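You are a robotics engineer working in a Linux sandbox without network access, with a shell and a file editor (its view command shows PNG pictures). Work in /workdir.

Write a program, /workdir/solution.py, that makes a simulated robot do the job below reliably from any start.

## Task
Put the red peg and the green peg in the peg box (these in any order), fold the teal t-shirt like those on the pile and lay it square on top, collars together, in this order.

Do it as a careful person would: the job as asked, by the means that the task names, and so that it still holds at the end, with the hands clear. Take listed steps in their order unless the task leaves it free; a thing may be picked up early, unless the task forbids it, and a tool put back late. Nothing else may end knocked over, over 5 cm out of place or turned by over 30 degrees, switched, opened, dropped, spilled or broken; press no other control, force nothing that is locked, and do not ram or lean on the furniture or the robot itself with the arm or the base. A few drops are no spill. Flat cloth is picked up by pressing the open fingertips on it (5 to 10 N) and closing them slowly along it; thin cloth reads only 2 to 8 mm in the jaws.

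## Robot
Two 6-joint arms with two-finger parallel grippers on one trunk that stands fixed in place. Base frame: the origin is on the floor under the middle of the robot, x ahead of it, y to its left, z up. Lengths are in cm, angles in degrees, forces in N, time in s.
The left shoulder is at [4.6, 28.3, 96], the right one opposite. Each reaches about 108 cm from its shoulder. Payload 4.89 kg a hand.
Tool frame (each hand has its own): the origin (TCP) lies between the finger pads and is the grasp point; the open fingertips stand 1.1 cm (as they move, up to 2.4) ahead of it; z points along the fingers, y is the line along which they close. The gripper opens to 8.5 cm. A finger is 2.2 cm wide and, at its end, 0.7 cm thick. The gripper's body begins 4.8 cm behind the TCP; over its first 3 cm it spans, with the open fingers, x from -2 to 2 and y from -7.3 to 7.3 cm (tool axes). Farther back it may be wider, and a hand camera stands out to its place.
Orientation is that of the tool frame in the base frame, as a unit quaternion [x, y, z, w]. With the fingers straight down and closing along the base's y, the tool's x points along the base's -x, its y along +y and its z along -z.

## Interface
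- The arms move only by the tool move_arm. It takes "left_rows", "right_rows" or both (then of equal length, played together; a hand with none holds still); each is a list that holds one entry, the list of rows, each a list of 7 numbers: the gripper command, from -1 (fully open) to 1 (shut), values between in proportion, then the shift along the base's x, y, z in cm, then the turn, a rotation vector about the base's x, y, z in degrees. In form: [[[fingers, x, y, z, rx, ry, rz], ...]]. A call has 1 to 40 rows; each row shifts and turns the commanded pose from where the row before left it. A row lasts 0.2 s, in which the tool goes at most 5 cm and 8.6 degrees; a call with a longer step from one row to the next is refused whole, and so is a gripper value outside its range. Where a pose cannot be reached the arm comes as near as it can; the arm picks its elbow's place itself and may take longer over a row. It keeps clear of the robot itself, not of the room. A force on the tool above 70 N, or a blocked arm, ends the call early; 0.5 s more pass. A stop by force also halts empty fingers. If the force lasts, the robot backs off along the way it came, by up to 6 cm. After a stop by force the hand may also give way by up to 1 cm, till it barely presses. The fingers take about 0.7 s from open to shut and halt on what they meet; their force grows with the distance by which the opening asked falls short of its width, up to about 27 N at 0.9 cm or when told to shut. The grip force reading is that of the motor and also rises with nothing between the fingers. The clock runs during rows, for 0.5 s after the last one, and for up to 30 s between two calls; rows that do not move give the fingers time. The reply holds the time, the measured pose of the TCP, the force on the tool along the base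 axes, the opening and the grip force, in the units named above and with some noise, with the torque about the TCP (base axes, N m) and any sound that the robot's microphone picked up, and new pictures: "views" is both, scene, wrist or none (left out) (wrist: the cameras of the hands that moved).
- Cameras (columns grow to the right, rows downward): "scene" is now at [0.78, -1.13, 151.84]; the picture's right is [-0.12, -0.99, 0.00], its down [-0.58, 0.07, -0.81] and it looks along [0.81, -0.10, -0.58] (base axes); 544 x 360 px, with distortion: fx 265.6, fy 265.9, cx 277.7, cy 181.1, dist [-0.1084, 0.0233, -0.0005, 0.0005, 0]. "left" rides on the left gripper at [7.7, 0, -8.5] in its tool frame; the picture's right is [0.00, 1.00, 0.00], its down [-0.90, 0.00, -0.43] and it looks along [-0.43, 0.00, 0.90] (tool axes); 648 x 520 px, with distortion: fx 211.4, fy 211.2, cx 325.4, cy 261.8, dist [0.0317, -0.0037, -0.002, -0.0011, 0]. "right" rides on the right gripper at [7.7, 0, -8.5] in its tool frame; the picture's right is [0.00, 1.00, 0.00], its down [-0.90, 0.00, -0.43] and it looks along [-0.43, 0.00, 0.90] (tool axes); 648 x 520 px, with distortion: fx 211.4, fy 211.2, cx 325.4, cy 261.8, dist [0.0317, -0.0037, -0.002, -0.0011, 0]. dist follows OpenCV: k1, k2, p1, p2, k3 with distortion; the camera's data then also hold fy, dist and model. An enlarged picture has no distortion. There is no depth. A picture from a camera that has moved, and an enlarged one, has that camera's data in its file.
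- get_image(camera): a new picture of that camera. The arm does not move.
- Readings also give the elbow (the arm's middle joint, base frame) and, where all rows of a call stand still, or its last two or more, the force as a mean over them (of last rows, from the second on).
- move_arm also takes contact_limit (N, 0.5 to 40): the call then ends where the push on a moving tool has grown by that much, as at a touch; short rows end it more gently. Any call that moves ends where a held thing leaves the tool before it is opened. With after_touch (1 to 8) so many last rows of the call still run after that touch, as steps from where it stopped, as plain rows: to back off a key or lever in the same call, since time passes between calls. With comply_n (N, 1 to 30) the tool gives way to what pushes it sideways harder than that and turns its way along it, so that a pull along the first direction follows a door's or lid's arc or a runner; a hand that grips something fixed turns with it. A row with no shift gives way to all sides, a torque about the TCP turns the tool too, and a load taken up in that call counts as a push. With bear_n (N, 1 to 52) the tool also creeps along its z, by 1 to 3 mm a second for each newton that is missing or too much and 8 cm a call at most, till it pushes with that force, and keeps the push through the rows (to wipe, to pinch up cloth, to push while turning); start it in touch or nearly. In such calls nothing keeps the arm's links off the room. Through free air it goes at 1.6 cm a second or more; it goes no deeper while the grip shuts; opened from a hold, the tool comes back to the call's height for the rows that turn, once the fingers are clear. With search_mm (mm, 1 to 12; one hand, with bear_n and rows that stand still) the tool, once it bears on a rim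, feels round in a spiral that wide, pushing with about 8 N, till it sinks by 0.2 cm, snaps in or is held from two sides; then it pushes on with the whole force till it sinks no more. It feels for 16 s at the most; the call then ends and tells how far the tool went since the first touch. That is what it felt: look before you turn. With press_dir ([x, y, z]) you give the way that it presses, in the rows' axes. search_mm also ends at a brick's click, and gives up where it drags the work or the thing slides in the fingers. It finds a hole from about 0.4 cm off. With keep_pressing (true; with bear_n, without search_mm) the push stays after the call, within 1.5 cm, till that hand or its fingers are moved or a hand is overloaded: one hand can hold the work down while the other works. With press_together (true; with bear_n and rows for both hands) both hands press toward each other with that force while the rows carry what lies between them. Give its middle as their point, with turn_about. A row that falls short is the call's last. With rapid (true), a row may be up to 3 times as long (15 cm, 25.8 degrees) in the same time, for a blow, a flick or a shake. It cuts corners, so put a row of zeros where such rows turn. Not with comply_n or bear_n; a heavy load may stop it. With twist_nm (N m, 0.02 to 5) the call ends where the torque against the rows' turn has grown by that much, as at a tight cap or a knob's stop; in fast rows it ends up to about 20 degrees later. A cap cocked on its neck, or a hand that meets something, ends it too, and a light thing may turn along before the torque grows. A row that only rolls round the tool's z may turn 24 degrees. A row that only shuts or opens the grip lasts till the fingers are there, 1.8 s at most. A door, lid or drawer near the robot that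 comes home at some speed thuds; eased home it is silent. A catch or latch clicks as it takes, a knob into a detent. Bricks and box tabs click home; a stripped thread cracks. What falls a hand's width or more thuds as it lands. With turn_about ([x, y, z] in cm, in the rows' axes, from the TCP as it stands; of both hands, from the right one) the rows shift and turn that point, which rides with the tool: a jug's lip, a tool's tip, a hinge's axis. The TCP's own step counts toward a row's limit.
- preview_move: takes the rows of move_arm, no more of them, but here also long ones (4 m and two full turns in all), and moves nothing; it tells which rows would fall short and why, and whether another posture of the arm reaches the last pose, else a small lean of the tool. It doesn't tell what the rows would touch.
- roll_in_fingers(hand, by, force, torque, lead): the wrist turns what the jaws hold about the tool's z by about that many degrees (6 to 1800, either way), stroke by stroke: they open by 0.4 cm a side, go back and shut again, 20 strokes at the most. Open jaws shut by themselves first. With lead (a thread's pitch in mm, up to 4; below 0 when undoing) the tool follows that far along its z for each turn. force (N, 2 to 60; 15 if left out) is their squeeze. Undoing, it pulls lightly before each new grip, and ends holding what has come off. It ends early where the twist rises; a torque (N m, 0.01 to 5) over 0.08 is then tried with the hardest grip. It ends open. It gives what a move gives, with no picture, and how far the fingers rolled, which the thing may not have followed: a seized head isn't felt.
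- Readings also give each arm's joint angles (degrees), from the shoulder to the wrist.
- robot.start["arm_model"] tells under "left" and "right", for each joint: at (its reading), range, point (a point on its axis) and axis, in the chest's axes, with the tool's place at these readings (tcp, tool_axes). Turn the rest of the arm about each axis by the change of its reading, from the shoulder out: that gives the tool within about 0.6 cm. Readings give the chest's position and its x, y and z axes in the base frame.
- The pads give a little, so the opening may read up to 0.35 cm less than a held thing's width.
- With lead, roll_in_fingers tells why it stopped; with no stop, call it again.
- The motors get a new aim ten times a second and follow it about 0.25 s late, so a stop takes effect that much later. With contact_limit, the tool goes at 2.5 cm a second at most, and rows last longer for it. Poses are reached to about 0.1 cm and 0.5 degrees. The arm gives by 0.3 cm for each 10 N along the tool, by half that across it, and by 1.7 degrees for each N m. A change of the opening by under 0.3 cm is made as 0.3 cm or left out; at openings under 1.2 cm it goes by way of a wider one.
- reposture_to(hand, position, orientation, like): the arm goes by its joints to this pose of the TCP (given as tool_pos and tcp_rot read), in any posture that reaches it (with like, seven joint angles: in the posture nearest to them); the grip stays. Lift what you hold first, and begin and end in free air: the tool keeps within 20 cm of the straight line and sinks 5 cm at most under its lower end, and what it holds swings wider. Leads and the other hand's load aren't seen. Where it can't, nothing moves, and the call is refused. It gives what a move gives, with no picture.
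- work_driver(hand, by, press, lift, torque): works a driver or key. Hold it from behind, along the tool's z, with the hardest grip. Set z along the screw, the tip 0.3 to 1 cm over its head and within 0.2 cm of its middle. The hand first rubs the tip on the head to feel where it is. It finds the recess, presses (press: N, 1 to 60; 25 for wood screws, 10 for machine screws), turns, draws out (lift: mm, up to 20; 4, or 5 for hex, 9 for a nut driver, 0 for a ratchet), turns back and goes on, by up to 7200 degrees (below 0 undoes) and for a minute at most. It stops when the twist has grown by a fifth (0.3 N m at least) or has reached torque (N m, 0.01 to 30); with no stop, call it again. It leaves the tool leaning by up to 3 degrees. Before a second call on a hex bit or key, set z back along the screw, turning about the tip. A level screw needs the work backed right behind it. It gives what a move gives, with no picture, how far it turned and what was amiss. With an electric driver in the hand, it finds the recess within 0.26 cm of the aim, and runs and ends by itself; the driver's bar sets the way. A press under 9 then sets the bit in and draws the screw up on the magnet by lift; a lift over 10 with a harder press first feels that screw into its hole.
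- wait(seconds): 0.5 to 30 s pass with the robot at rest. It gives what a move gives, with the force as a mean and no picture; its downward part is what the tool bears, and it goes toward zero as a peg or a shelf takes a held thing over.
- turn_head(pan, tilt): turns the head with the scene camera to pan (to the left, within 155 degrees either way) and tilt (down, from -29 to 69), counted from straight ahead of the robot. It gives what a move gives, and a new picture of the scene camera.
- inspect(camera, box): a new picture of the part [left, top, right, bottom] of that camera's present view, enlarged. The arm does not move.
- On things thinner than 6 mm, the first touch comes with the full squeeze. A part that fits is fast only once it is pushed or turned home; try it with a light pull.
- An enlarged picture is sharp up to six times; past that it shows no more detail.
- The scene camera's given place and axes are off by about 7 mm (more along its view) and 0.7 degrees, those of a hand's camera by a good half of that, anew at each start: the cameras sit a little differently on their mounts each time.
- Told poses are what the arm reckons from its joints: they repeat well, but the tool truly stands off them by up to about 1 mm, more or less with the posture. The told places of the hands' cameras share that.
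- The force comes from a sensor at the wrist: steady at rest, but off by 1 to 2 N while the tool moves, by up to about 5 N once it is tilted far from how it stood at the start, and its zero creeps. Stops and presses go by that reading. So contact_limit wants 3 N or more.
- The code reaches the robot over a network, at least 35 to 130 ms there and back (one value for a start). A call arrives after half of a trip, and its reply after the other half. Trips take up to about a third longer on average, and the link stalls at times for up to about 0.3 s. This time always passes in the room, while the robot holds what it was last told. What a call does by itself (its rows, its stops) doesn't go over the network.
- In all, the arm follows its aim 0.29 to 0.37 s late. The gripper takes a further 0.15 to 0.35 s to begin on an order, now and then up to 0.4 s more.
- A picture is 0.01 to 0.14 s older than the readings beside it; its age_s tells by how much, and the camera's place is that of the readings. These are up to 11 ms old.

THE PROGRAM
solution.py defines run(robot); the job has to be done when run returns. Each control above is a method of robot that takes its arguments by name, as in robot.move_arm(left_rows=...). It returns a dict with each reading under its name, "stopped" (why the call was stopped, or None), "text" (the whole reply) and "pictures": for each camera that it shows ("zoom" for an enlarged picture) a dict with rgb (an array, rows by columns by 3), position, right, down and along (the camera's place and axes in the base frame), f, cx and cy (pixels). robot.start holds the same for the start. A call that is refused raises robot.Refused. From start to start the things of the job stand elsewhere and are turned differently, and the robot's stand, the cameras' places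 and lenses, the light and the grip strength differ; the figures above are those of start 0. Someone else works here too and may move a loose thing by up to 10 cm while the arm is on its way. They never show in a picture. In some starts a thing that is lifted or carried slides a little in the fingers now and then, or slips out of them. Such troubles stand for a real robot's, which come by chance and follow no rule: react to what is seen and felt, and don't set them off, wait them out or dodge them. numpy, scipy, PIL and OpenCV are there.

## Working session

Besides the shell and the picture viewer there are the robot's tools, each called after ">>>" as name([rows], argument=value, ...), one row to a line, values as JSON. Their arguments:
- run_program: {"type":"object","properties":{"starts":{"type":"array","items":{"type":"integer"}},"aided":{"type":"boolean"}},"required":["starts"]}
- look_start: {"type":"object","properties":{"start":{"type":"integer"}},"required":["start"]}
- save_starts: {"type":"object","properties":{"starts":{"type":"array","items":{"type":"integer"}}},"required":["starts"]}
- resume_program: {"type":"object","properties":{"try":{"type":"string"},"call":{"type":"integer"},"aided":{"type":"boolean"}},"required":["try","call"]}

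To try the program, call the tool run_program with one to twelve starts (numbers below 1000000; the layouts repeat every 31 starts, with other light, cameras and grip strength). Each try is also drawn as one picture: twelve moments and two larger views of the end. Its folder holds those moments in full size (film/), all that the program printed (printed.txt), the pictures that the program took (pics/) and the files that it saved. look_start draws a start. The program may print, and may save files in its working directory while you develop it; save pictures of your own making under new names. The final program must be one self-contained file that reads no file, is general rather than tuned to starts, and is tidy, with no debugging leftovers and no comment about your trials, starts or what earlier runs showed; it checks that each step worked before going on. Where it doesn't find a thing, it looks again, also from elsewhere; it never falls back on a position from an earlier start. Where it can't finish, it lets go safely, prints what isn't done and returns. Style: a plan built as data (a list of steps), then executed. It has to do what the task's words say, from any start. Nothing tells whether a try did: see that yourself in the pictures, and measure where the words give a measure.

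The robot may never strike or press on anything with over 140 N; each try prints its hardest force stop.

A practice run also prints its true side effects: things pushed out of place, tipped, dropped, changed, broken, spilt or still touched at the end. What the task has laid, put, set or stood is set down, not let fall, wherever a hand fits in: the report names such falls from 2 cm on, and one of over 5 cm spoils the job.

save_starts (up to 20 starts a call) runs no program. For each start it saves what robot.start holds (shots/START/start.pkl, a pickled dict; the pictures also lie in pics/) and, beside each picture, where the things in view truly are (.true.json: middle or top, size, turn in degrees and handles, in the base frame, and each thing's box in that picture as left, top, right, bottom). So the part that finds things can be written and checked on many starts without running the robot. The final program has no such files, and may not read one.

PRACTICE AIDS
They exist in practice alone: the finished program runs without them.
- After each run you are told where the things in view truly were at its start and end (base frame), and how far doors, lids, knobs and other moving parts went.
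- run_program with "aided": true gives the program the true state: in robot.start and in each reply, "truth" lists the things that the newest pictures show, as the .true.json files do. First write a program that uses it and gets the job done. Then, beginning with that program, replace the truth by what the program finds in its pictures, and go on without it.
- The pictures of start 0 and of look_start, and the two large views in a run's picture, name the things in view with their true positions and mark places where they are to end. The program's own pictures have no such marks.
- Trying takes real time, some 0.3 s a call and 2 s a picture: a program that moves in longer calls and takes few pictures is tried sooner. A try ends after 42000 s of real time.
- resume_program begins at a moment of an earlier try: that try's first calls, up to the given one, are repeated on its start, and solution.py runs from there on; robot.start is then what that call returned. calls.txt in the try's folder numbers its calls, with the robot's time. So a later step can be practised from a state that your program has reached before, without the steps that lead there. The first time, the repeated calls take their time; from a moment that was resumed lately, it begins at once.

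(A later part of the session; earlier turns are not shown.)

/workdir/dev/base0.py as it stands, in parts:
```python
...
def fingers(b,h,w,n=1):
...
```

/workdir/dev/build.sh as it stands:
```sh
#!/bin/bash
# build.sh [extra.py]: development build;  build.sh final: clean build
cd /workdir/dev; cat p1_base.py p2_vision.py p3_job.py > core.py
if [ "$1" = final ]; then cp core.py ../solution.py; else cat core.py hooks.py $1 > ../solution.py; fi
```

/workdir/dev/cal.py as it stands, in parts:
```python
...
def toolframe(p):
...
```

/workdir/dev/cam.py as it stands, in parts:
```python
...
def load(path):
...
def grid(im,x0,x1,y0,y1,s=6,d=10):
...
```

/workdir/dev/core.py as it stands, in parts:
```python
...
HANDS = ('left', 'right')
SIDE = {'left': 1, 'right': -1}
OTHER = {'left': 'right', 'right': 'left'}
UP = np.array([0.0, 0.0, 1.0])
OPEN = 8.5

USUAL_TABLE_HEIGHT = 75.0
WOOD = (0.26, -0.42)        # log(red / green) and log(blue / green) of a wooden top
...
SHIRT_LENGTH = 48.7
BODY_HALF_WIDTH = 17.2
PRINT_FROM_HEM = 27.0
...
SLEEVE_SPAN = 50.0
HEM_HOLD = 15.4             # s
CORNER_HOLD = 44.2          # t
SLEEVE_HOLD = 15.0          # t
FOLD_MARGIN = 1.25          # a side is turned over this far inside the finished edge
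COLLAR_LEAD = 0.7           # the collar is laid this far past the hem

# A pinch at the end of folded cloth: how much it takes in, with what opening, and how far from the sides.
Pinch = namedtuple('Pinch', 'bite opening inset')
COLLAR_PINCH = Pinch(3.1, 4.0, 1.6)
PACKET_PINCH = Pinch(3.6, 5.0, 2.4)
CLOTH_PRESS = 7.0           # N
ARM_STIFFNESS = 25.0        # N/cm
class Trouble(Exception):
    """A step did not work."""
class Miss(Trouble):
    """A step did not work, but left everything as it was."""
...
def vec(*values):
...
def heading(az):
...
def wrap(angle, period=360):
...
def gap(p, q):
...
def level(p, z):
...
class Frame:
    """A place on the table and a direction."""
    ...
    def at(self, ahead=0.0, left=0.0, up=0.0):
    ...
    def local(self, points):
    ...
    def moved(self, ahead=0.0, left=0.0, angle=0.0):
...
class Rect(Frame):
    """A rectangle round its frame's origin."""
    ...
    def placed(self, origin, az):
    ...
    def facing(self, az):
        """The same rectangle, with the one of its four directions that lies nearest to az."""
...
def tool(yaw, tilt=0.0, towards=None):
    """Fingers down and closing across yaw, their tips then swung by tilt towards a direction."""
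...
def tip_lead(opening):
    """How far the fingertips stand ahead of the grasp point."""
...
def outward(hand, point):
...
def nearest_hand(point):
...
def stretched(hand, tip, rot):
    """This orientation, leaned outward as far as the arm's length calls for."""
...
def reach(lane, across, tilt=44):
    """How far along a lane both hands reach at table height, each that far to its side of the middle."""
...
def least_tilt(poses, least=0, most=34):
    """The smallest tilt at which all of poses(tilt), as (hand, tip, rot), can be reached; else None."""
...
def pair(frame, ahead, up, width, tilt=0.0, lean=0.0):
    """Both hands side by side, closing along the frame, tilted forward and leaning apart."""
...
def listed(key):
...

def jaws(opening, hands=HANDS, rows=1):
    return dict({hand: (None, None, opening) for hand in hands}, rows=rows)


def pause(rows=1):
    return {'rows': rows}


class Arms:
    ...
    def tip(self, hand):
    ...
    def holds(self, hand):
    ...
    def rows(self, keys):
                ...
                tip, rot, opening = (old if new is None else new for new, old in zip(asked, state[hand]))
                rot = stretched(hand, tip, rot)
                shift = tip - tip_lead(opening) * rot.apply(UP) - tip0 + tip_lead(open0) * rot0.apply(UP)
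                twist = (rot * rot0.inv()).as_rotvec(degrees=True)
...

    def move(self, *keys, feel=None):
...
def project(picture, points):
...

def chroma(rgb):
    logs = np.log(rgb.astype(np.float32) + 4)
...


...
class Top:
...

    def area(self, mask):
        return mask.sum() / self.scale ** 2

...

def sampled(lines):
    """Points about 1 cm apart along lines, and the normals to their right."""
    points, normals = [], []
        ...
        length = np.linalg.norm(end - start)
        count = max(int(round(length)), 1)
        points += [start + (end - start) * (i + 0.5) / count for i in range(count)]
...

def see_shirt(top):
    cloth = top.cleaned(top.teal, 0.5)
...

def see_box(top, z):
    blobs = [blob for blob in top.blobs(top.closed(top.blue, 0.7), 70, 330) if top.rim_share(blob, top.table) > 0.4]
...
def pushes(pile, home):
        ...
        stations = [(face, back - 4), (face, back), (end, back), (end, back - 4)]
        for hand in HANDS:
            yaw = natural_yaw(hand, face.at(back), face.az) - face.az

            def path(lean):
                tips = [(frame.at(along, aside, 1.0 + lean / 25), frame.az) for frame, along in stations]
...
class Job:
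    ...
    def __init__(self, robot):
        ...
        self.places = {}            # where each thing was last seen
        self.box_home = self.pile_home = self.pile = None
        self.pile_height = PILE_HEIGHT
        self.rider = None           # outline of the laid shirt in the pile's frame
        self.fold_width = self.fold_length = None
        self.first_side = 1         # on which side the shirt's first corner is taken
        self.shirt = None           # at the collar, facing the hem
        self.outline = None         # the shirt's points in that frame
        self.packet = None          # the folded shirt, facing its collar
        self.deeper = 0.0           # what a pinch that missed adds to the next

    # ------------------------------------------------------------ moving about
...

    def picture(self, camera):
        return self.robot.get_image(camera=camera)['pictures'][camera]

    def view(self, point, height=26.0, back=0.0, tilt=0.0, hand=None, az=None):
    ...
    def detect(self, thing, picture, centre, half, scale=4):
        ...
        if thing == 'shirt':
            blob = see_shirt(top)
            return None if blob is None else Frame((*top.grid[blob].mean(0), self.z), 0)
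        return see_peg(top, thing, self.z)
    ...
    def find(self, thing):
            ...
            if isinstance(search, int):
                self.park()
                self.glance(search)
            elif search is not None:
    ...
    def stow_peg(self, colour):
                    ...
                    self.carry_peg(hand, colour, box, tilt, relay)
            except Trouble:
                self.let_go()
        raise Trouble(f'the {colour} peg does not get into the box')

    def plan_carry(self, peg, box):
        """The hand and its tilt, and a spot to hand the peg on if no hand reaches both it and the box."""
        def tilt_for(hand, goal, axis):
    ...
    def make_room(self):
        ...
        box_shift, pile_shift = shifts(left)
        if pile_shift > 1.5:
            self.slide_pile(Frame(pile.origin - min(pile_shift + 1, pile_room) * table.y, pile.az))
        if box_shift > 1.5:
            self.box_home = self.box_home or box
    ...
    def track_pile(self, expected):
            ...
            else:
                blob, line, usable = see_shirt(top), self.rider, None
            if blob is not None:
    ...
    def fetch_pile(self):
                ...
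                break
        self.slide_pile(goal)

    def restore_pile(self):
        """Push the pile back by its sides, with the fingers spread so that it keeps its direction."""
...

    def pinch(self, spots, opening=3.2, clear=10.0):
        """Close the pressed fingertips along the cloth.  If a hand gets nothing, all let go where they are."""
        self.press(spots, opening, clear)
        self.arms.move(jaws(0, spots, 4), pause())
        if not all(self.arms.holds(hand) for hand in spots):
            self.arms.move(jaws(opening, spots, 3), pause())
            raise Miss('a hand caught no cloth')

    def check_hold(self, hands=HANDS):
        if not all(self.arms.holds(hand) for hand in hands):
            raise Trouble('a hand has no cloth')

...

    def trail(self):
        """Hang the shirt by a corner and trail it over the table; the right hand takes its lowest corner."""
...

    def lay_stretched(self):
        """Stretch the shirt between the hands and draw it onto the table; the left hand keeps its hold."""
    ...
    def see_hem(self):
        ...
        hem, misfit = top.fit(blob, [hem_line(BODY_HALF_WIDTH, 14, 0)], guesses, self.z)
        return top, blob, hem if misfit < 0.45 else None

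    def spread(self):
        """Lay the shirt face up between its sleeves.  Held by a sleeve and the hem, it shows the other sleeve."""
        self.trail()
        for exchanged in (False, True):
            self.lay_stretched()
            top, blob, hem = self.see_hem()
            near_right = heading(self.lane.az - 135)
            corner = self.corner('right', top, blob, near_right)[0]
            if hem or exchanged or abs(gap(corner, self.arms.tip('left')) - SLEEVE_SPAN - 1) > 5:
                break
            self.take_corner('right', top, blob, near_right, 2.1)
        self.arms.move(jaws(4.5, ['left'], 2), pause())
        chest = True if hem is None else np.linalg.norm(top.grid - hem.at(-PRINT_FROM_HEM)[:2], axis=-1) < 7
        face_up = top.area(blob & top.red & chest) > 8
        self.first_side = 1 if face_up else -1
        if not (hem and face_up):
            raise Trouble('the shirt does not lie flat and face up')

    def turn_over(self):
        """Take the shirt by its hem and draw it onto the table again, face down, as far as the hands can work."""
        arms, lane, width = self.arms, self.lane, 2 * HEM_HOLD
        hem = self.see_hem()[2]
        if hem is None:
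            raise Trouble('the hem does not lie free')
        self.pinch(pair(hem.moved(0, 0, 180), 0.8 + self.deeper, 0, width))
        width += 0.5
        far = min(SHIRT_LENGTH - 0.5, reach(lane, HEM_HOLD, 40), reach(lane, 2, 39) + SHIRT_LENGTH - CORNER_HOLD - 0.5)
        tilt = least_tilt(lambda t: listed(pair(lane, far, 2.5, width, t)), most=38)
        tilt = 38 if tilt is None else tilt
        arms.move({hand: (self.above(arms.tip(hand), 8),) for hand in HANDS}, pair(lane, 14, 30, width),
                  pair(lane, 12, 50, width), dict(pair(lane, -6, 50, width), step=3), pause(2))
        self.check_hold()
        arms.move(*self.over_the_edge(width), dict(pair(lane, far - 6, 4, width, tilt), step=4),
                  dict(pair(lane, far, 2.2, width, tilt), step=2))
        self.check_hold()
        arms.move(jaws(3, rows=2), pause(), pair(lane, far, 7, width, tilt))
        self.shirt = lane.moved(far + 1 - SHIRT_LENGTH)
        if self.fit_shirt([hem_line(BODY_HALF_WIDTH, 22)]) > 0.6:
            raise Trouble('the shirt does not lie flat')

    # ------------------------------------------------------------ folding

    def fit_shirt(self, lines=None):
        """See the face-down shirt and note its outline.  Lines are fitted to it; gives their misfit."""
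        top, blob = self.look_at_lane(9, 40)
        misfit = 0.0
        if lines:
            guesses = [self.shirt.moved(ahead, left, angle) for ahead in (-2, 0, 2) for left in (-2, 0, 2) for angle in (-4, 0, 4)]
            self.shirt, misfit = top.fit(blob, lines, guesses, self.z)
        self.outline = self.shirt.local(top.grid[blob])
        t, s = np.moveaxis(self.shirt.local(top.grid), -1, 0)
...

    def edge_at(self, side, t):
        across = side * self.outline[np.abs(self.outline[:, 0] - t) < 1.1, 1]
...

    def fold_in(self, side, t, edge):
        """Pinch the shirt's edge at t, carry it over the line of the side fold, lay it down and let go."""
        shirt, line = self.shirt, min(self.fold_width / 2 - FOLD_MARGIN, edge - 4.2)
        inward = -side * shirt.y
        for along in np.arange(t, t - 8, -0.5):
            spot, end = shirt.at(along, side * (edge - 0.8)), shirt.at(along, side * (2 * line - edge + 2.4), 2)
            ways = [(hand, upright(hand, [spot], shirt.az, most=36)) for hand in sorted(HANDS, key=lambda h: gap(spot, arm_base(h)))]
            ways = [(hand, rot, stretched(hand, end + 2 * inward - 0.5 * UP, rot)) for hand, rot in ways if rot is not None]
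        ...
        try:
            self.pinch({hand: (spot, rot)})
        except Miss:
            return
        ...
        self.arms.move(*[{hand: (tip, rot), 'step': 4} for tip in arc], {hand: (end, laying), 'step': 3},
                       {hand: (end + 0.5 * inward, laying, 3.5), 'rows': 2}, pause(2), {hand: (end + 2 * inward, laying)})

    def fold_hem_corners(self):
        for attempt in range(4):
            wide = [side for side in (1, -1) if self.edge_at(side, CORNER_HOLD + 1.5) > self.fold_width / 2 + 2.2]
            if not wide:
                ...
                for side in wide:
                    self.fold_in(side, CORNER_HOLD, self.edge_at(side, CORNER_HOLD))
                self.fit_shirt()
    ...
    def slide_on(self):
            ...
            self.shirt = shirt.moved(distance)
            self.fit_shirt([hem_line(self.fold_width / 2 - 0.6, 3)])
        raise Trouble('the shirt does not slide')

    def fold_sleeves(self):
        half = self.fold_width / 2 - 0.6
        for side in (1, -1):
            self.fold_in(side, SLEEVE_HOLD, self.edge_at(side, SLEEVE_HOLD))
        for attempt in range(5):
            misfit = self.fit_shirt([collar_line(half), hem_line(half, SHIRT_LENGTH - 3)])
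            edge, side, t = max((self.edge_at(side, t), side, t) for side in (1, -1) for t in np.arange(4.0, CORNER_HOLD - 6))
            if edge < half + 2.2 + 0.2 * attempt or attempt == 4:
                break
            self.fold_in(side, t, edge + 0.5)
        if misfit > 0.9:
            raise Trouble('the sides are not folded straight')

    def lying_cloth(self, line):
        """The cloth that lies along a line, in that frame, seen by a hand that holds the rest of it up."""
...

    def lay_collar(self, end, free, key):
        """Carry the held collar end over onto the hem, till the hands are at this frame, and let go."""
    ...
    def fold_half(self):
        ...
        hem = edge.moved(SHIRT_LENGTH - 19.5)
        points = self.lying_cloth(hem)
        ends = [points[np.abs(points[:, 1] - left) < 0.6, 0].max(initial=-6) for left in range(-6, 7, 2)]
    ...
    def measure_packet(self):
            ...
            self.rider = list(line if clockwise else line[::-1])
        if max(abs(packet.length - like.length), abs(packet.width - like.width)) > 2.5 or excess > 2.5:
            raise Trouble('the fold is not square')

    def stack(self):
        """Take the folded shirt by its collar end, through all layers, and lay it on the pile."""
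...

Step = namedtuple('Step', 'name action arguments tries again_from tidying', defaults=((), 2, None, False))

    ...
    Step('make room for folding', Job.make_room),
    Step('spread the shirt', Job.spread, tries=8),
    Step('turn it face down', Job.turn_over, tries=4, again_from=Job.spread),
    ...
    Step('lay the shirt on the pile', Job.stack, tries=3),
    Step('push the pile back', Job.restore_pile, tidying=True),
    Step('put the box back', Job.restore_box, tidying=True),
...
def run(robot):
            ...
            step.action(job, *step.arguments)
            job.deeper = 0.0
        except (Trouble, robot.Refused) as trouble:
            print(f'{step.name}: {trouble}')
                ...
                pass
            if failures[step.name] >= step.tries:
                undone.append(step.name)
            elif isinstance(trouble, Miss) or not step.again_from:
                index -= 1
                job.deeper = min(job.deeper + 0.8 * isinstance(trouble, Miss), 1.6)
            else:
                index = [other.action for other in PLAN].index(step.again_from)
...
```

```bash
cd /workdir/dev; mkdir -p old15; cp p1_base.py p2_vision.py p3_job.py hooks.py old15/; python3 - <<'E'
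import re
def sub(s,a,b,n=1):
    assert s.count(a)>=1,a
    assert n!=1 or s.count(a)==1,('multi',a)
    return s.replace(a,b)
s=open('p1_base.py').read()
s=sub(s,'''OPEN = 8.5
''','''OPEN = 8.5
PAD_OUTLINE = [(1.4, -2.5), (1.4, 0.4), (0.95, 1.0), (-0.8, 1.0), (-1.0, 0.7), (-1.0, -2.5)]     # tool x, z
''')
s=sub(s,'''HEM_HOLD = 15.4             # s
''','')
s=sub(s,'FOLD_MARGIN = 1.25 ','FOLD_MARGIN = 0.85 ')
s=sub(s,'''# A pinch at the end of folded cloth:''','''# A pinch at the edge of the cloth:''')
s=sub(s,'''COLLAR_PINCH = Pinch(3.1, 4.0, 1.6)
PACKET_PINCH = Pinch(3.6, 5.0, 2.4)
CLOTH_PRESS = 7.0 ''','''EDGE_PINCH = Pinch(2.8, 3.7, 1.8)
COLLAR_PINCH = Pinch(3.2, 4.0, 1.7)
PACKET_PINCH = Pinch(3.8, 5.2, 2.8)
PACKET_DIP = 0.0
CLOTH_PRESS = 6.3 ''')
s=sub(s,'''                rot = stretched(hand, tip, rot)
''','''                rot = stretched(hand, tip + (tip_lead(0) - tip_lead(opening)) * rot.apply(UP), rot)
''')
s=sub(s,'''def jaws(opening, hands=HANDS, rows=1):
    return dict({hand: (None, None, opening) for hand in hands}, rows=rows)
''','''def jaws(opening, hands=HANDS, rows=1):
    return dict({hand: (None, None, opening) for hand in hands}, rows=rows)


def opened(key, opening, rows=3):
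    return dict({hand: (tip, rot, opening) for hand, tip, rot in listed(key)}, rows=rows)
''')
open('p1_base.py','w').write(s)

s=open('p2_vision.py').read()
s=sub(s,'''def chroma(rgb):''','''def see_mount(picture, tcp, rot):
    """How far a hand's camera sits off its given place, in tool axes, by the dark pads of the open fingers."""
    light = cv2.GaussianBlur(np.log(picture['rgb'].max(-1).astype(np.float32) + 10), (0, 0), 0.8)
    points, normals = sampled([PAD_OUTLINE], 0.2)
    probes = np.array([np.vstack([np.insert(points + out * normals, 1, side * 4.265, axis=1) for side in (1, -1)])
                       for out in (0.12, -0.12)])

    def contrast(shifts):
        pixels = project(picture, tcp + (probes - shifts[..., None, None, :]) @ rot.as_matrix().T)
        values = ndimage.map_coordinates(light, [pixels[..., 1], pixels[..., 0]], order=1)
        return np.tanh(2 * (values[..., 0, :] - values[..., 1, :])).mean(-1)

    shifts = np.mgrid[-1.2:1.21:0.15, -1.05:1.06:0.15, -1.8:1.81:0.2].reshape(3, -1).T
    start = shifts[contrast(shifts).argmax()]
    best = optimize.minimize(lambda shift: -contrast(shift), start, method='Nelder-Mead',
                             options={'xatol': 0.01, 'initial_simplex': start + 0.1 * np.eye(4, 3)})
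    return best.x if -best.fun > 0.75 else None


def chroma(rgb):''')
s=sub(s,'''def sampled(lines):
    """Points about 1 cm apart along lines, and the normals to their right."""''','''def sampled(lines, spacing=1.0):
    """Evenly spaced points along lines, and the normals to their right."""''')
s=sub(s,'count = max(int(round(length)), 1)','count = max(int(round(length / spacing)), 1)')
s=sub(s,'''    def area(self, mask):''','''    def hull(self, blob):
        corners = cv2.convexHull(cv2.findNonZero(blob.astype(np.uint8)))
        return cv2.fillConvexPoly(np.zeros(blob.shape, np.uint8), corners, 1) > 0

    def area(self, mask):''')
a=s.index('def see_shirt(top):'); b=s.index('def see_box')
s=s[:a]+'''def see_shirt(top, folded=False):
    cloth = top.cleaned(top.teal, 0.5)
    blobs = [blob for blob in top.blobs(cloth, 60, 6000) if top.rim_share(blob, top.table | top.white) > 0.4]
    blobs.sort(key=lambda blob: top.rim_share(blob, top.table) < 0.25)
    if not blobs:
        return None
    if folded:
        return top.hull(blobs[0])
    print_patch = top.grown(top.red, 0.6) & top.closed(blobs[0], 5) & ~top.table
    return ndimage.binary_fill_holes(blobs[0] | print_patch)


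def see_packet(top, blob, like):
    """The folded shirt's rectangle by the middles of its edges, and how far anything stands out of that."""
    rect, contour = top.rect(blob, like.origin[2]).facing(like.az), top.contour(blob)
    for _ in range(3):
        points, half = rect.local(contour), vec(rect.length, rect.width) / 2
        edges, slopes = np.zeros((2, 2)), []
        for axis in (0, 1):
            for end, side in enumerate((-1, 1)):
                edge = points[(np.abs(points[:, 1 - axis]) < 0.7 * half[1 - axis]) & (side * points[:, axis] > 0)]
                if len(edge) < 10:
                    return None, None
                slope, edges[end, axis] = np.polyfit(edge[:, 1 - axis], edge[:, axis], 1)
                slopes.append(slope if axis else -slope)
        rect = Rect(rect.at(*edges.mean(0)), rect.az + np.degrees(np.mean(slopes)), *(edges[1] - edges[0] + 1 / top.scale))
    return rect, float((np.abs(rect.local(contour)) - vec(rect.length, rect.width) / 2).max())


'''+s[b:]
open('p2_vision.py','w').write(s)

s=open('p3_job.py').read()
s=sub(s,'''        self.box_home = self.pile_home = self.pile = None
''','''        self.mounts = {}            # how far the hands' cameras sit off their given places
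        self.box_home = self.pile_home = self.pile_aside = self.pile = None
        self.pile_fetched = False
''')
s=sub(s,'''        self.first_side = 1         # on which side the shirt's first corner is taken
''','''        self.loose_end = ('left', 90)       # the hand that starts spreading, and the bearing of its corner
''')
s=sub(s,'''        self.packet = None          # the folded shirt, facing its collar
        self.deeper = 0.0           # what a pinch that missed adds to the next
''','''        self.sleeves = None         # how far the sleeves reached to each side while the shirt lay flat
        self.packet = None          # the folded shirt, facing its collar
        self.misses = 0             # how often in a row the present step has missed

    @property
    def deeper(self):
        """What the misses add to the bite of the next pinch."""
        return 0.7 * min(self.misses, 2)
''')
s=sub(s,'''    def picture(self, camera):
        return self.robot.get_image(camera=camera)['pictures'][camera]
''','''    def picture(self, hand):
        """A picture from a hand's camera, with that camera's true place."""
        arms, picture = self.arms, self.robot.get_image(camera=hand)['pictures'][hand]
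        if self.mounts.get(hand) is None and arms.width(hand) > OPEN - 0.1:
            self.mounts[hand] = see_mount(picture, vec(*arms.reading[hand + '_tool_pos']), arms.rot(hand))
        if self.mounts.get(hand) is None:
            return picture
        return dict(picture, position=picture['position'] + arms.rot(hand).apply(self.mounts[hand]))
''')
s=sub(s,'''        self.park()
        for pan in (0, -30, 30):''','''        for hand in HANDS:
            self.picture(hand)
        self.park()
        for pan in (0, -30, 30):''')
s=sub(s,'''        if pile_shift > 1.5:
            self.slide_pile(Frame(pile.origin - min(pile_shift + 1, pile_room) * table.y, pile.az))
''','''        self.pile_aside = Frame(pile.origin - min(pile_shift + 1, pile_room) * table.y, pile.az)
        if pile_shift > 1.5:
            self.slide_pile(self.pile_aside)
''')
s=sub(s,'blob, line, usable = see_shirt(top), self.rider, None','blob, line, usable = see_shirt(top, folded=True), self.rider, None')
s=sub(s,'''                break
        self.slide_pile(goal)
''','''                break
        self.pile_fetched = True
        self.slide_pile(goal)

    def clear_pile(self):
        """Lift a spoilt shirt off or away from the pile, and slide the pile aside again."""
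        arms, lane = self.arms, self.lane
        top, blob = self.look_at_lane(9, 40, -12)
        if (np.abs(self.pile.local(top.grid[blob])) < vec(self.pile.length, self.pile.width) / 2 + 1).all(1).any():
            spot = self.above(top.grid.reshape(-1, 2)[ndimage.distance_transform_edt(blob).argmax()], self.pile_height + 7)
            hand = nearest_hand(spot)
            rot = stretched(hand, self.above(spot, 0), tool(outward(hand, spot)))
            self.travel(self.alone(hand, (spot, rot, 4.0)), self.pile_height + 10)
            self.pinch({hand: (level(spot, self.touch(hand, self.pile_height + 9) - 0.1), rot)}, 4.0, 0)
            arms.move({hand: (self.above(spot, 45),)}, {hand: (lane.at(20, 6, 48), tool(lane.az - 60 * SIDE[hand]))}, pause(2))
            self.let_go()
        self.rider = None
        self.slide_pile(self.pile_aside)
        self.pile_fetched = False
''')
a=s.index('    def pinch(self'); b=s.index('    def check_hold')
s=s[:a]+'''    def pinch(self, spots, opening=3.2, clear=10.0):
        """Close the pressed fingertips along the cloth and lift a little.  If a hand has nothing, all let go."""
        arms = self.arms
        self.press(spots, opening, clear)
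        tips = {hand: arms.tip(hand) for hand in spots}
        arms.move(jaws(0, spots, 4), pause(), {hand: (tip + 1.5 * UP,) for hand, tip in tips.items()}, pause())
        if not all(arms.holds(hand) for hand in spots):
            arms.move({hand: (tip + 0.5 * UP,) for hand, tip in tips.items()}, jaws(opening + 1.5, spots, 2), pause())
            raise Miss('a hand caught no cloth')

'''+s[b:]
s=sub(s,'''        except Trouble:
            pass
        arms.move(jaws(4.5, rows=2), pause())
''','''        except Trouble:
            pass
        shut = [hand for hand in HANDS if arms.width(hand) < 2.8]
        if shut:
            arms.move(jaws(5.5, shut, 2), pause(2))
''')
a=s.index('    def trail(self):'); b=s.index('    def lay_stretched')
s=s[:a]+'''    def trail(self, hand):
        """Hang the shirt from a hand and trail it over the table; the other hand takes its lowest corner."""
        arms, lane, side = self.arms, self.lane, SIDE[hand]
        rot = tool(lane.az - 60 * side)
        arms.move({hand: (self.above(arms.tip(hand), max(arms.tip(hand)[2] - self.z, 18)),)},
                  {hand: (lane.at(15, -6 * side, 62), rot), 'step': 6}, pause(3),
                  {hand: (lane.at(15, -8 * side, 56),)}, {hand: (lane.at(15, 22 * side, 35), rot), 'step': 3.5}, pause())
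        self.check_hold([hand])
        end = lane.at(14, -7 * side)
        top = Top(self.view(end - 2 * side * lane.y, 22, 0, 0, OTHER[hand], lane.az), end, self.z + 0.5, 30)
        blob = max(top.blobs(top.cleaned(top.teal, 0.4), 30, 1e4), key=np.sum, default=None)
        if blob is None:
            raise Trouble('cannot see the trailing corner')
        self.take_corner(OTHER[hand], top, blob, -side * lane.y, 2.3)

    def take_loose_end(self):
        """Get a corner of the shirt into the left hand, at once or as the right hand trails it."""
        lane, (hand, bearing) = self.lane, self.loose_end
        direction = heading(lane.az + bearing)
        left = lane.local(self.places['shirt'] + 4 * direction)[1]
        self.take_corner(hand, *self.look_at_lane(10, 36, left), direction, 2.8 + self.deeper)
        self.loose_end = ('right', -135)
        if hand == 'right':
            self.trail('right')
            self.arms.move({'left': (lane.at(14, 8, 20),), 'right': (lane.at(15, -18, 28),)},
                           {'left': (lane.at(15, 8, 42),), 'right': (lane.at(15, -14, 22),)}, jaws(7, ['right'], 2), pause(3))
            self.travel({'right': self.parked('right')})

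'''+s[b:]
s=sub(s,'''        return top, blob, hem if misfit < 0.45 else None
''','''        return top, blob, hem if misfit < 0.45 and abs(wrap(hem.az - self.lane.az - 180)) < 28 else None
''')
a=s.index('    def spread(self):'); b=s.index('    # ------------------------------------------------------------ folding')
s=s[:a]+'''    def spread(self):
        """Lay the shirt face up between its sleeves.  Held by a sleeve and the hem, it shows the other sleeve."""
        if self.pile_fetched:
            self.clear_pile()
        self.take_loose_end()
        self.trail('left')
        for exchanged in (False, True):
            self.lay_stretched()
            top, blob, hem = self.see_hem()
            near_right = heading(self.lane.az - 135)
            corner = self.corner('right', top, blob, near_right)[0]
            if hem or exchanged or abs(gap(corner, self.arms.tip('left')) - SLEEVE_SPAN - 1) > 5:
                break
            self.take_corner('right', top, blob, near_right, 2.3)
        self.arms.move(jaws(5.5, ['left'], 2), pause(2))
        if hem is None:
            self.loose_end = ('left', 135)
            raise Trouble('the shirt does not lie flat')
        chest = np.linalg.norm(top.grid - hem.at(-PRINT_FROM_HEM)[:2], axis=-1) < 9
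        if top.area(blob & top.red & chest) < 1.5:
            self.loose_end = ('right', 135)
            raise Trouble('the shirt lies face down')

    def turn_over(self):
        """Take the shirt by its hem and draw it onto the table again, face down, as far as the hands can work."""
        arms, lane, (bite, opening, inset) = self.arms, self.lane, EDGE_PINCH
        hem, width = self.see_hem()[2], 2 * (BODY_HALF_WIDTH - inset)
        if hem is None:
            raise Trouble('the hem does not lie free')
        self.pinch(pair(hem.moved(0, 0, 180), bite + self.deeper - opening / 2, 0, width), opening)
        width += 0.5
        far = min(SHIRT_LENGTH - 1, reach(lane, width / 2, 40), reach(lane, 3, 39) + SHIRT_LENGTH - CORNER_HOLD - 1)
        tilt = least_tilt(lambda t: listed(pair(lane, far, 2.5, width, t)), most=38)
        tilt = 38 if tilt is None else tilt
        arms.move({hand: (self.above(arms.tip(hand), 8),) for hand in HANDS}, pair(lane, 14, 30, width),
                  pair(lane, 12, 50, width), dict(pair(lane, -6, 50, width), step=3), pause(2))
        self.check_hold()
        arms.move(*self.over_the_edge(width), dict(pair(lane, far - 6, 4, width, tilt), step=4),
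                  dict(pair(lane, far, 2.2, width, tilt), step=2))
        self.check_hold()
        arms.move(opened(pair(lane, far - 1, 4.4, width, tilt), 7.5), pause(2), dict(pair(lane, far - 1, 12, width, tilt), step=3))
        self.loose_end = ('right', -45)
        self.shirt = lane.moved(far + 1.5 - SHIRT_LENGTH)
        if self.fit_shirt(lambda length: [hem_line(BODY_HALF_WIDTH, 22)]) > 0.6:
            raise Trouble('the shirt does not lie flat')
        self.sleeves = {side: self.edge_at(side, SLEEVE_HOLD) for side in (1, -1)}

'''+s[b:]
s=sub(s,'''        """See the face-down shirt and note its outline.  Lines are fitted to it; gives their misfit."""''',
'''        """See the face-down shirt and note its outline.  Fits lines(its length) to it; gives their misfit."""''')
s=sub(s,'''        if lines:
            guesses''','''        if lines:
            length = np.clip(np.ptp(self.shirt.local(top.grid[blob])[:, 0]) - 0.5, SHIRT_LENGTH - 3.5, SHIRT_LENGTH)
            guesses''')
s=sub(s,'top.fit(blob, lines, guesses, self.z)\n        self.outline','top.fit(blob, lines(length), guesses, self.z)\n        self.outline')
s=sub(s,'''    def edge_at(self, side, t):''','''    def fit_strip(self, sides):
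        """Fit the collar, the narrowed hem and that much of the sides."""
        half = self.fold_width / 2 - 0.6
        return self.fit_shirt(lambda length: [collar_line(half - 0.5), hem_line(half, sides, length)])

    def edge_at(self, side, t):''')
s=sub(s,'''    def fold_in(self, side, t, edge):
        """Pinch the shirt's edge at t, carry it over the line of the side fold, lay it down and let go."""
        shirt, line = self.shirt, min(self.fold_width / 2 - FOLD_MARGIN, edge - 4.2)
        inward = -side * shirt.y
''','''    def fold_in(self, side, t, slack=0.0):
        """Pinch the shirt's edge at t and lay it over the line of the side fold; slack is cloth gathered in a pleat."""
        shirt, edge, (bite, opening, _) = self.shirt, self.edge_at(side, t), EDGE_PINCH
        line, inward = min(self.fold_width / 2 - FOLD_MARGIN, edge - 3.7), -side * shirt.y
''')
s=sub(s,'''            spot, end = shirt.at(along, side * (edge - 0.8)), shirt.at(along, side * (2 * line - edge + 2.4), 2)
''','''            spot = shirt.at(along, side * (edge - bite + opening / 2))
            end = shirt.at(along - slack / 2, side * (2 * line - edge - slack + bite), 2)
''')
s=sub(s,'''            self.pinch({hand: (spot, rot)})
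        except Miss:''','''            self.pinch({hand: (spot, rot)}, opening)
        except Miss:''')
s=sub(s,'laying, 3.5), ','laying, 4.2), ')
s=sub(s,'self.fold_in(side, CORNER_HOLD, self.edge_at(side, CORNER_HOLD))','self.fold_in(side, CORNER_HOLD)')
s=sub(s,'self.edge_at(side, CORNER_HOLD + 1.5) >','self.edge_at(side, CORNER_HOLD + 1) >')
s=sub(s,'''            self.fit_shirt([hem_line(self.fold_width / 2 - 0.6, 3)])
''','''            self.fit_strip(3)
''')
a=s.index('    def fold_sleeves(self):'); b=s.index('    def lying_cloth')
s=s[:a]+'''    def fold_sleeves(self):
        for side in (1, -1):
            self.fold_in(side, SLEEVE_HOLD, np.clip(self.sleeves[side] - self.edge_at(side, SLEEVE_HOLD), 0, 3.5))
        for attempt in range(5):
            misfit = self.fit_strip(42)
            edge, side, t = max((self.edge_at(side, t), side, t) for side in (1, -1) for t in np.arange(4.0, CORNER_HOLD - 6))
            if edge < self.fold_width / 2 + 1.6 + 0.2 * attempt or attempt == 4:
                break
            self.fold_in(side, t)
        if misfit > 0.9:
            raise Trouble('the sides are not folded straight')

'''+s[b:]
a=s.index('    def lying_cloth'); b=s.index('    def lay_collar')
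s=s[:a]+'''    def lying_cloth(self, hand, frame):
        """The cloth that lies about a frame, as points in it, seen by a hand that holds the rest of it up."""
        top = Top(self.picture(hand), frame.origin, frame.origin[2] + 0.6, 24)
        return frame.local(top.grid[top.cleaned(top.teal, 0.5)])

    def release(self, end, key):
        """Open the hands over the cloth's held end, so that it falls forward, and stroke it flat."""
        self.check_hold()
        self.arms.move(opened(key(end, 2.5, 2.4), 7.0), pause(2))
        self.arms.move(dict(key(end, 6.5, 2.0), step=1.5))

'''+s[b:]
s=sub(s,'''        self.fit_shirt([collar_line(half), hem_line(half, SHIRT_LENGTH - 3)])
        strip,''','''        self.fit_strip(42)
        strip,''')
s=sub(s,"points = self.lying_cloth(hem)","points = self.lying_cloth('left', hem)")
s=sub(s,"        blob = see_shirt(top)\n        packet, excess","        blob = see_shirt(top, folded=True)\n        packet, excess")
s=sub(s,"> 2.5 or excess > 2.5:","> 2.4 or excess > 2.0:")
a=s.index('    def stack(self):'); b=s.index('Step = namedtuple')
s=s[:a]+'''    def layer_left(self, grip, back, width):
        """Whether cloth still lies beyond one of the hands, which have gone that far back from their grip."""
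        for hand in HANDS:
            ahead, left = self.lying_cloth(hand, grip.moved(-back, SIDE[hand] * width / 2)).T
            if ((ahead > 2.8) & (np.abs(left) < 6)).sum() > 64:
                return True
        return False

    def stack(self):
        """Take the folded shirt by its collar end, through all layers, and lay it on the pile."""
        self.measure_packet()
        arms, packet, (bite, opening, inset) = self.arms, self.packet, PACKET_PINCH
        left, right = (self.edge_at(side, packet.length / 2 - bite) for side in (1, -1))
        middle, width = np.clip((left - right) / 2, -1.5, 1.5), np.clip(left + right - 2 * inset, 13, 15)
        far = np.mean([self.outline[np.abs(self.outline[:, 1] - middle - side * width / 2) < 0.6, 0].max(initial=0)
                       for side in (1, -1)])
        bite, opening = bite + self.deeper, opening + self.deeper
        hang = packet.length / 2 + far - bite

        def key(frame, ahead, up, apart=0.6, dip=0.0):
            poses = {}
            for hand in HANDS:
                lean = least_tilt(lambda lean: [(hand, *pair(frame, 3, 2, width, -dip, lean)[hand])], 14) or 34
                poses[hand] = pair(frame, ahead, up, width + apart, -dip, lean)[hand]
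            return poses

        grip = packet.moved(far - bite, middle)
        self.pinch(key(grip, opening / 2, 0, 0, PACKET_DIP), opening, self.pile_height + 6)
        arms.move(dict(key(grip, -3, 7.5), step=2.5), pause(2))
        self.check_hold()
        if self.layer_left(grip, 3, width):
            arms.move(dict(key(grip, 0.7, 2.2), step=2), pause())
            self.release(grip.moved(0.7), key)
            raise Miss('the hands missed a layer')
        top = self.pile.moved(far - bite + 1.2, middle)
        top.origin[2] += self.pile_height
        drape = [(-hang - 3, hang - 3, 3), (-hang + 2, hang - 4, 3), (-0.5 * hang, 0.62 * hang, 3), (-4, 5, 3), (0, 2.2, 1.5)]
        arms.move(dict(key(grip, -9, hang - 2), step=4), key(grip, -13, top.origin[2] - grip.origin[2] + hang + 4),
                  dict(key(top, -hang - 3, hang + 4), step=4), pause(2))
        self.check_hold()
        arms.move(*[dict(key(top, ahead, up), step=step) for ahead, up, step in drape], pause())
        self.release(top, key)
        self.packet = packet.placed(top.at(bite - far - 0.7, -middle), top.az)
        self.check_stack()

    def check_stack(self):
        pile = self.pile
        self.measure_packet()
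        wanted = Rect(pile.at(0.5), pile.az, self.fold_length, self.fold_width)
        if np.abs(pile.local(self.packet.corners()) - pile.local(wanted.corners())).max() > 2.2:
            raise Miss('the shirt is not square on the pile')


'''+s[b:]
a=s.index("    Step('spread the shirt'"); b=s.index("    Step('push the pile back'")
s=s[:a]+'''    Step('spread the shirt', Job.spread, tries=10),
    Step('turn it face down', Job.turn_over, tries=6, again_from=Job.spread),
    Step('turn the corners of its hem in', Job.fold_hem_corners, tries=3, again_from=Job.spread),
    Step('slide it fully onto the table', Job.slide_on, tries=3, again_from=Job.spread),
    Step('turn its sleeves in', Job.fold_sleeves, tries=3, again_from=Job.spread),
    Step('fold it in half', Job.fold_half, tries=5, again_from=Job.spread),
    Step('bring the pile within reach', Job.fetch_pile),
    Step('lay the shirt on the pile', Job.stack, tries=8, again_from=Job.spread),
'''+s[b:]
s=sub(s,'            job.deeper = 0.0\n','            job.misses = 0\n')
s=sub(s,'''            if failures[step.name] >= step.tries:
                undone.append(step.name)
            elif isinstance(trouble, Miss) or not step.again_from:
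                index -= 1
                job.deeper = min(job.deeper + 0.8 * isinstance(trouble, Miss), 1.6)
''','''            job.misses = job.misses + 1 if isinstance(trouble, Miss) and job.misses < 3 else 0
            if failures[step.name] >= step.tries:
                undone.append(step.name)
            elif job.misses or not step.again_from:
                index -= 1
''')
open('p3_job.py','w').write(s)
E
./build.sh; cat > t_pk.py <<'E'
import glob,pickle,cal,numpy as np
from core import *
for f in sorted(glob.glob('../runs/01[45]_start*/*measure_packet.pkl')):
    p=pickle.load(open(f,'rb')); t=[t for t in p['truth'] if 'teal' in t['name']]
    if not t: continue
    t=t[0]; M,o=cal.toolframe(p); sh=see_mount(p,o+M@[0.06,0,-0.05],Rotation.from_matrix(M))
    if sh is not None: p['position']=p['position']+M@sh
    z=80.2 if t['centre'][2]>78 else 74; like=Rect(level(t['centre'],z),0,24.2,21.5)
    top=Top(p,like.origin,z+1,30); b=see_shirt(top,True); r,e=see_packet(top,b,like); c=np.array(t['corners'])
    m=top.rect(b,z).facing(0)
    if r: print(f[8:-19],None if sh is None else sh.round(1),(r.origin[:2]-c[:,:2].mean(0)).round(1),'az%.1f %.1fx%.1f ex%.1f'%(r.az,r.length,r.width,e),'min az%.1f %.1fx%.1f'%(m.az,m.length,m.width),'true',[round(gap(c[i],c[i-1]),1) for i in range(4)])
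E
python3 t_pk.py
```

```text
014_start11/117 [ 0.   0.5 -0.2] [-1.7 -0.3] az-3.2 23.3x22.2 ex1.5 min az0.0 24.2x24.8 true [24.3, 23.5, 11.2, 22.6]
014_start2/117 [ 0.1  0.2 -0.7] [0.5 0.5] az-5.4 23.3x23.0 ex1.2 min az0.0 25.2x24.2 true [21.7, 19.6, 18.6, 22.2]
014_start2/135 [-0.4  0.4  0.4] [-0.1  0.5] az-7.0 21.6x23.3 ex0.8 min az-5.7 22.9x24.2 true [18.6, 19.7, 21.0, 21.5]
014_start2/148 [-0.4  0.4  0.4] [0.1 0.3] az-3.3 21.3x24.4 ex0.6 min az-2.6 21.9x25.5 true [18.6, 19.5, 18.8, 22.9]
014_start3/196 [-0.2  0.   0.4] [1.4 0.9] az-5.5 23.8x32.5 ex3.4 min az-15.4 24.5x38.0 true [16.1, 30.3, 23.4, 32.1]
014_start3/214 [-0.2  0.   0.4] [2.5 1.1] az-11.9 20.4x33.3 ex2.1 min az-19.2 21.7x36.4 true [8.5, 34.3, 20.2, 32.0]
014_start3/227 [-0.2  0.   0.4] [1.1 1.3] az-22.6 20.1x32.8 ex3.2 min az-29.6 22.4x37.3 true [8.6, 32.3, 19.1, 32.9]
015_start11/161 [ 0.   0.5 -0.2] [-0.4  0.1] az-4.9 23.5x23.1 ex0.5 min az-4.3 23.8x24.3 true [22.8, 18.6, 22.3, 23.5]
015_start11/172 [ 0.1  0.5 -0.2] [-0.3  0.2] az-5.0 23.5x23.2 ex0.5 min az-3.5 24.0x24.4 true [22.8, 18.6, 22.3, 23.5]
015_start11/194 [ 0.1  0.5 -0.4] [-0.1  0.3] az-3.2 23.4x23.7 ex0.6 min az0.0 24.5x24.2 true [22.8, 19.1, 21.5, 23.6]
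015_start3/149 [0.  0.  0.1] [-0.1 -0. ] az-1.1 24.1x24.3 ex0.5 min az0.0 24.5x25.0 true [21.4, 22.2, 19.4, 22.5]
015_start3/158 [0.  0.  0.1] [-0.1 -0.1] az-0.9 24.1x24.4 ex0.5 min az0.0 24.5x25.2 true [21.4, 22.2, 19.4, 22.5]
015_start3/180 [ 0.4 -0.3  0. ] [0.1 0.3] az-6.7 22.2x25.1 ex1.4 min az-5.4 23.7x27.6 true [18.7, 20.7, 20.5, 24.2]
015_start4/149 [-0.3  0.  -0. ] [-0.1 -0.2] az-5.2 23.7x22.1 ex1.3 min az-3.7 24.1x24.7 true [22.0, 18.1, 21.9, 23.1]
015_start4/160 [-0.3  0.  -0. ] [-0.1 -0.2] az-5.1 23.7x22.1 ex1.3 min az-3.7 24.1x24.7 true [22.0, 18.1, 21.9, 23.1]
015_start4/182 [-0.2  0.  -0.2] [0.  0.3] az5.3 23.8x25.3 ex2.0 min az7.1 24.6x29.2 true [26.4, 21.0, 20.5, 19.5]
```

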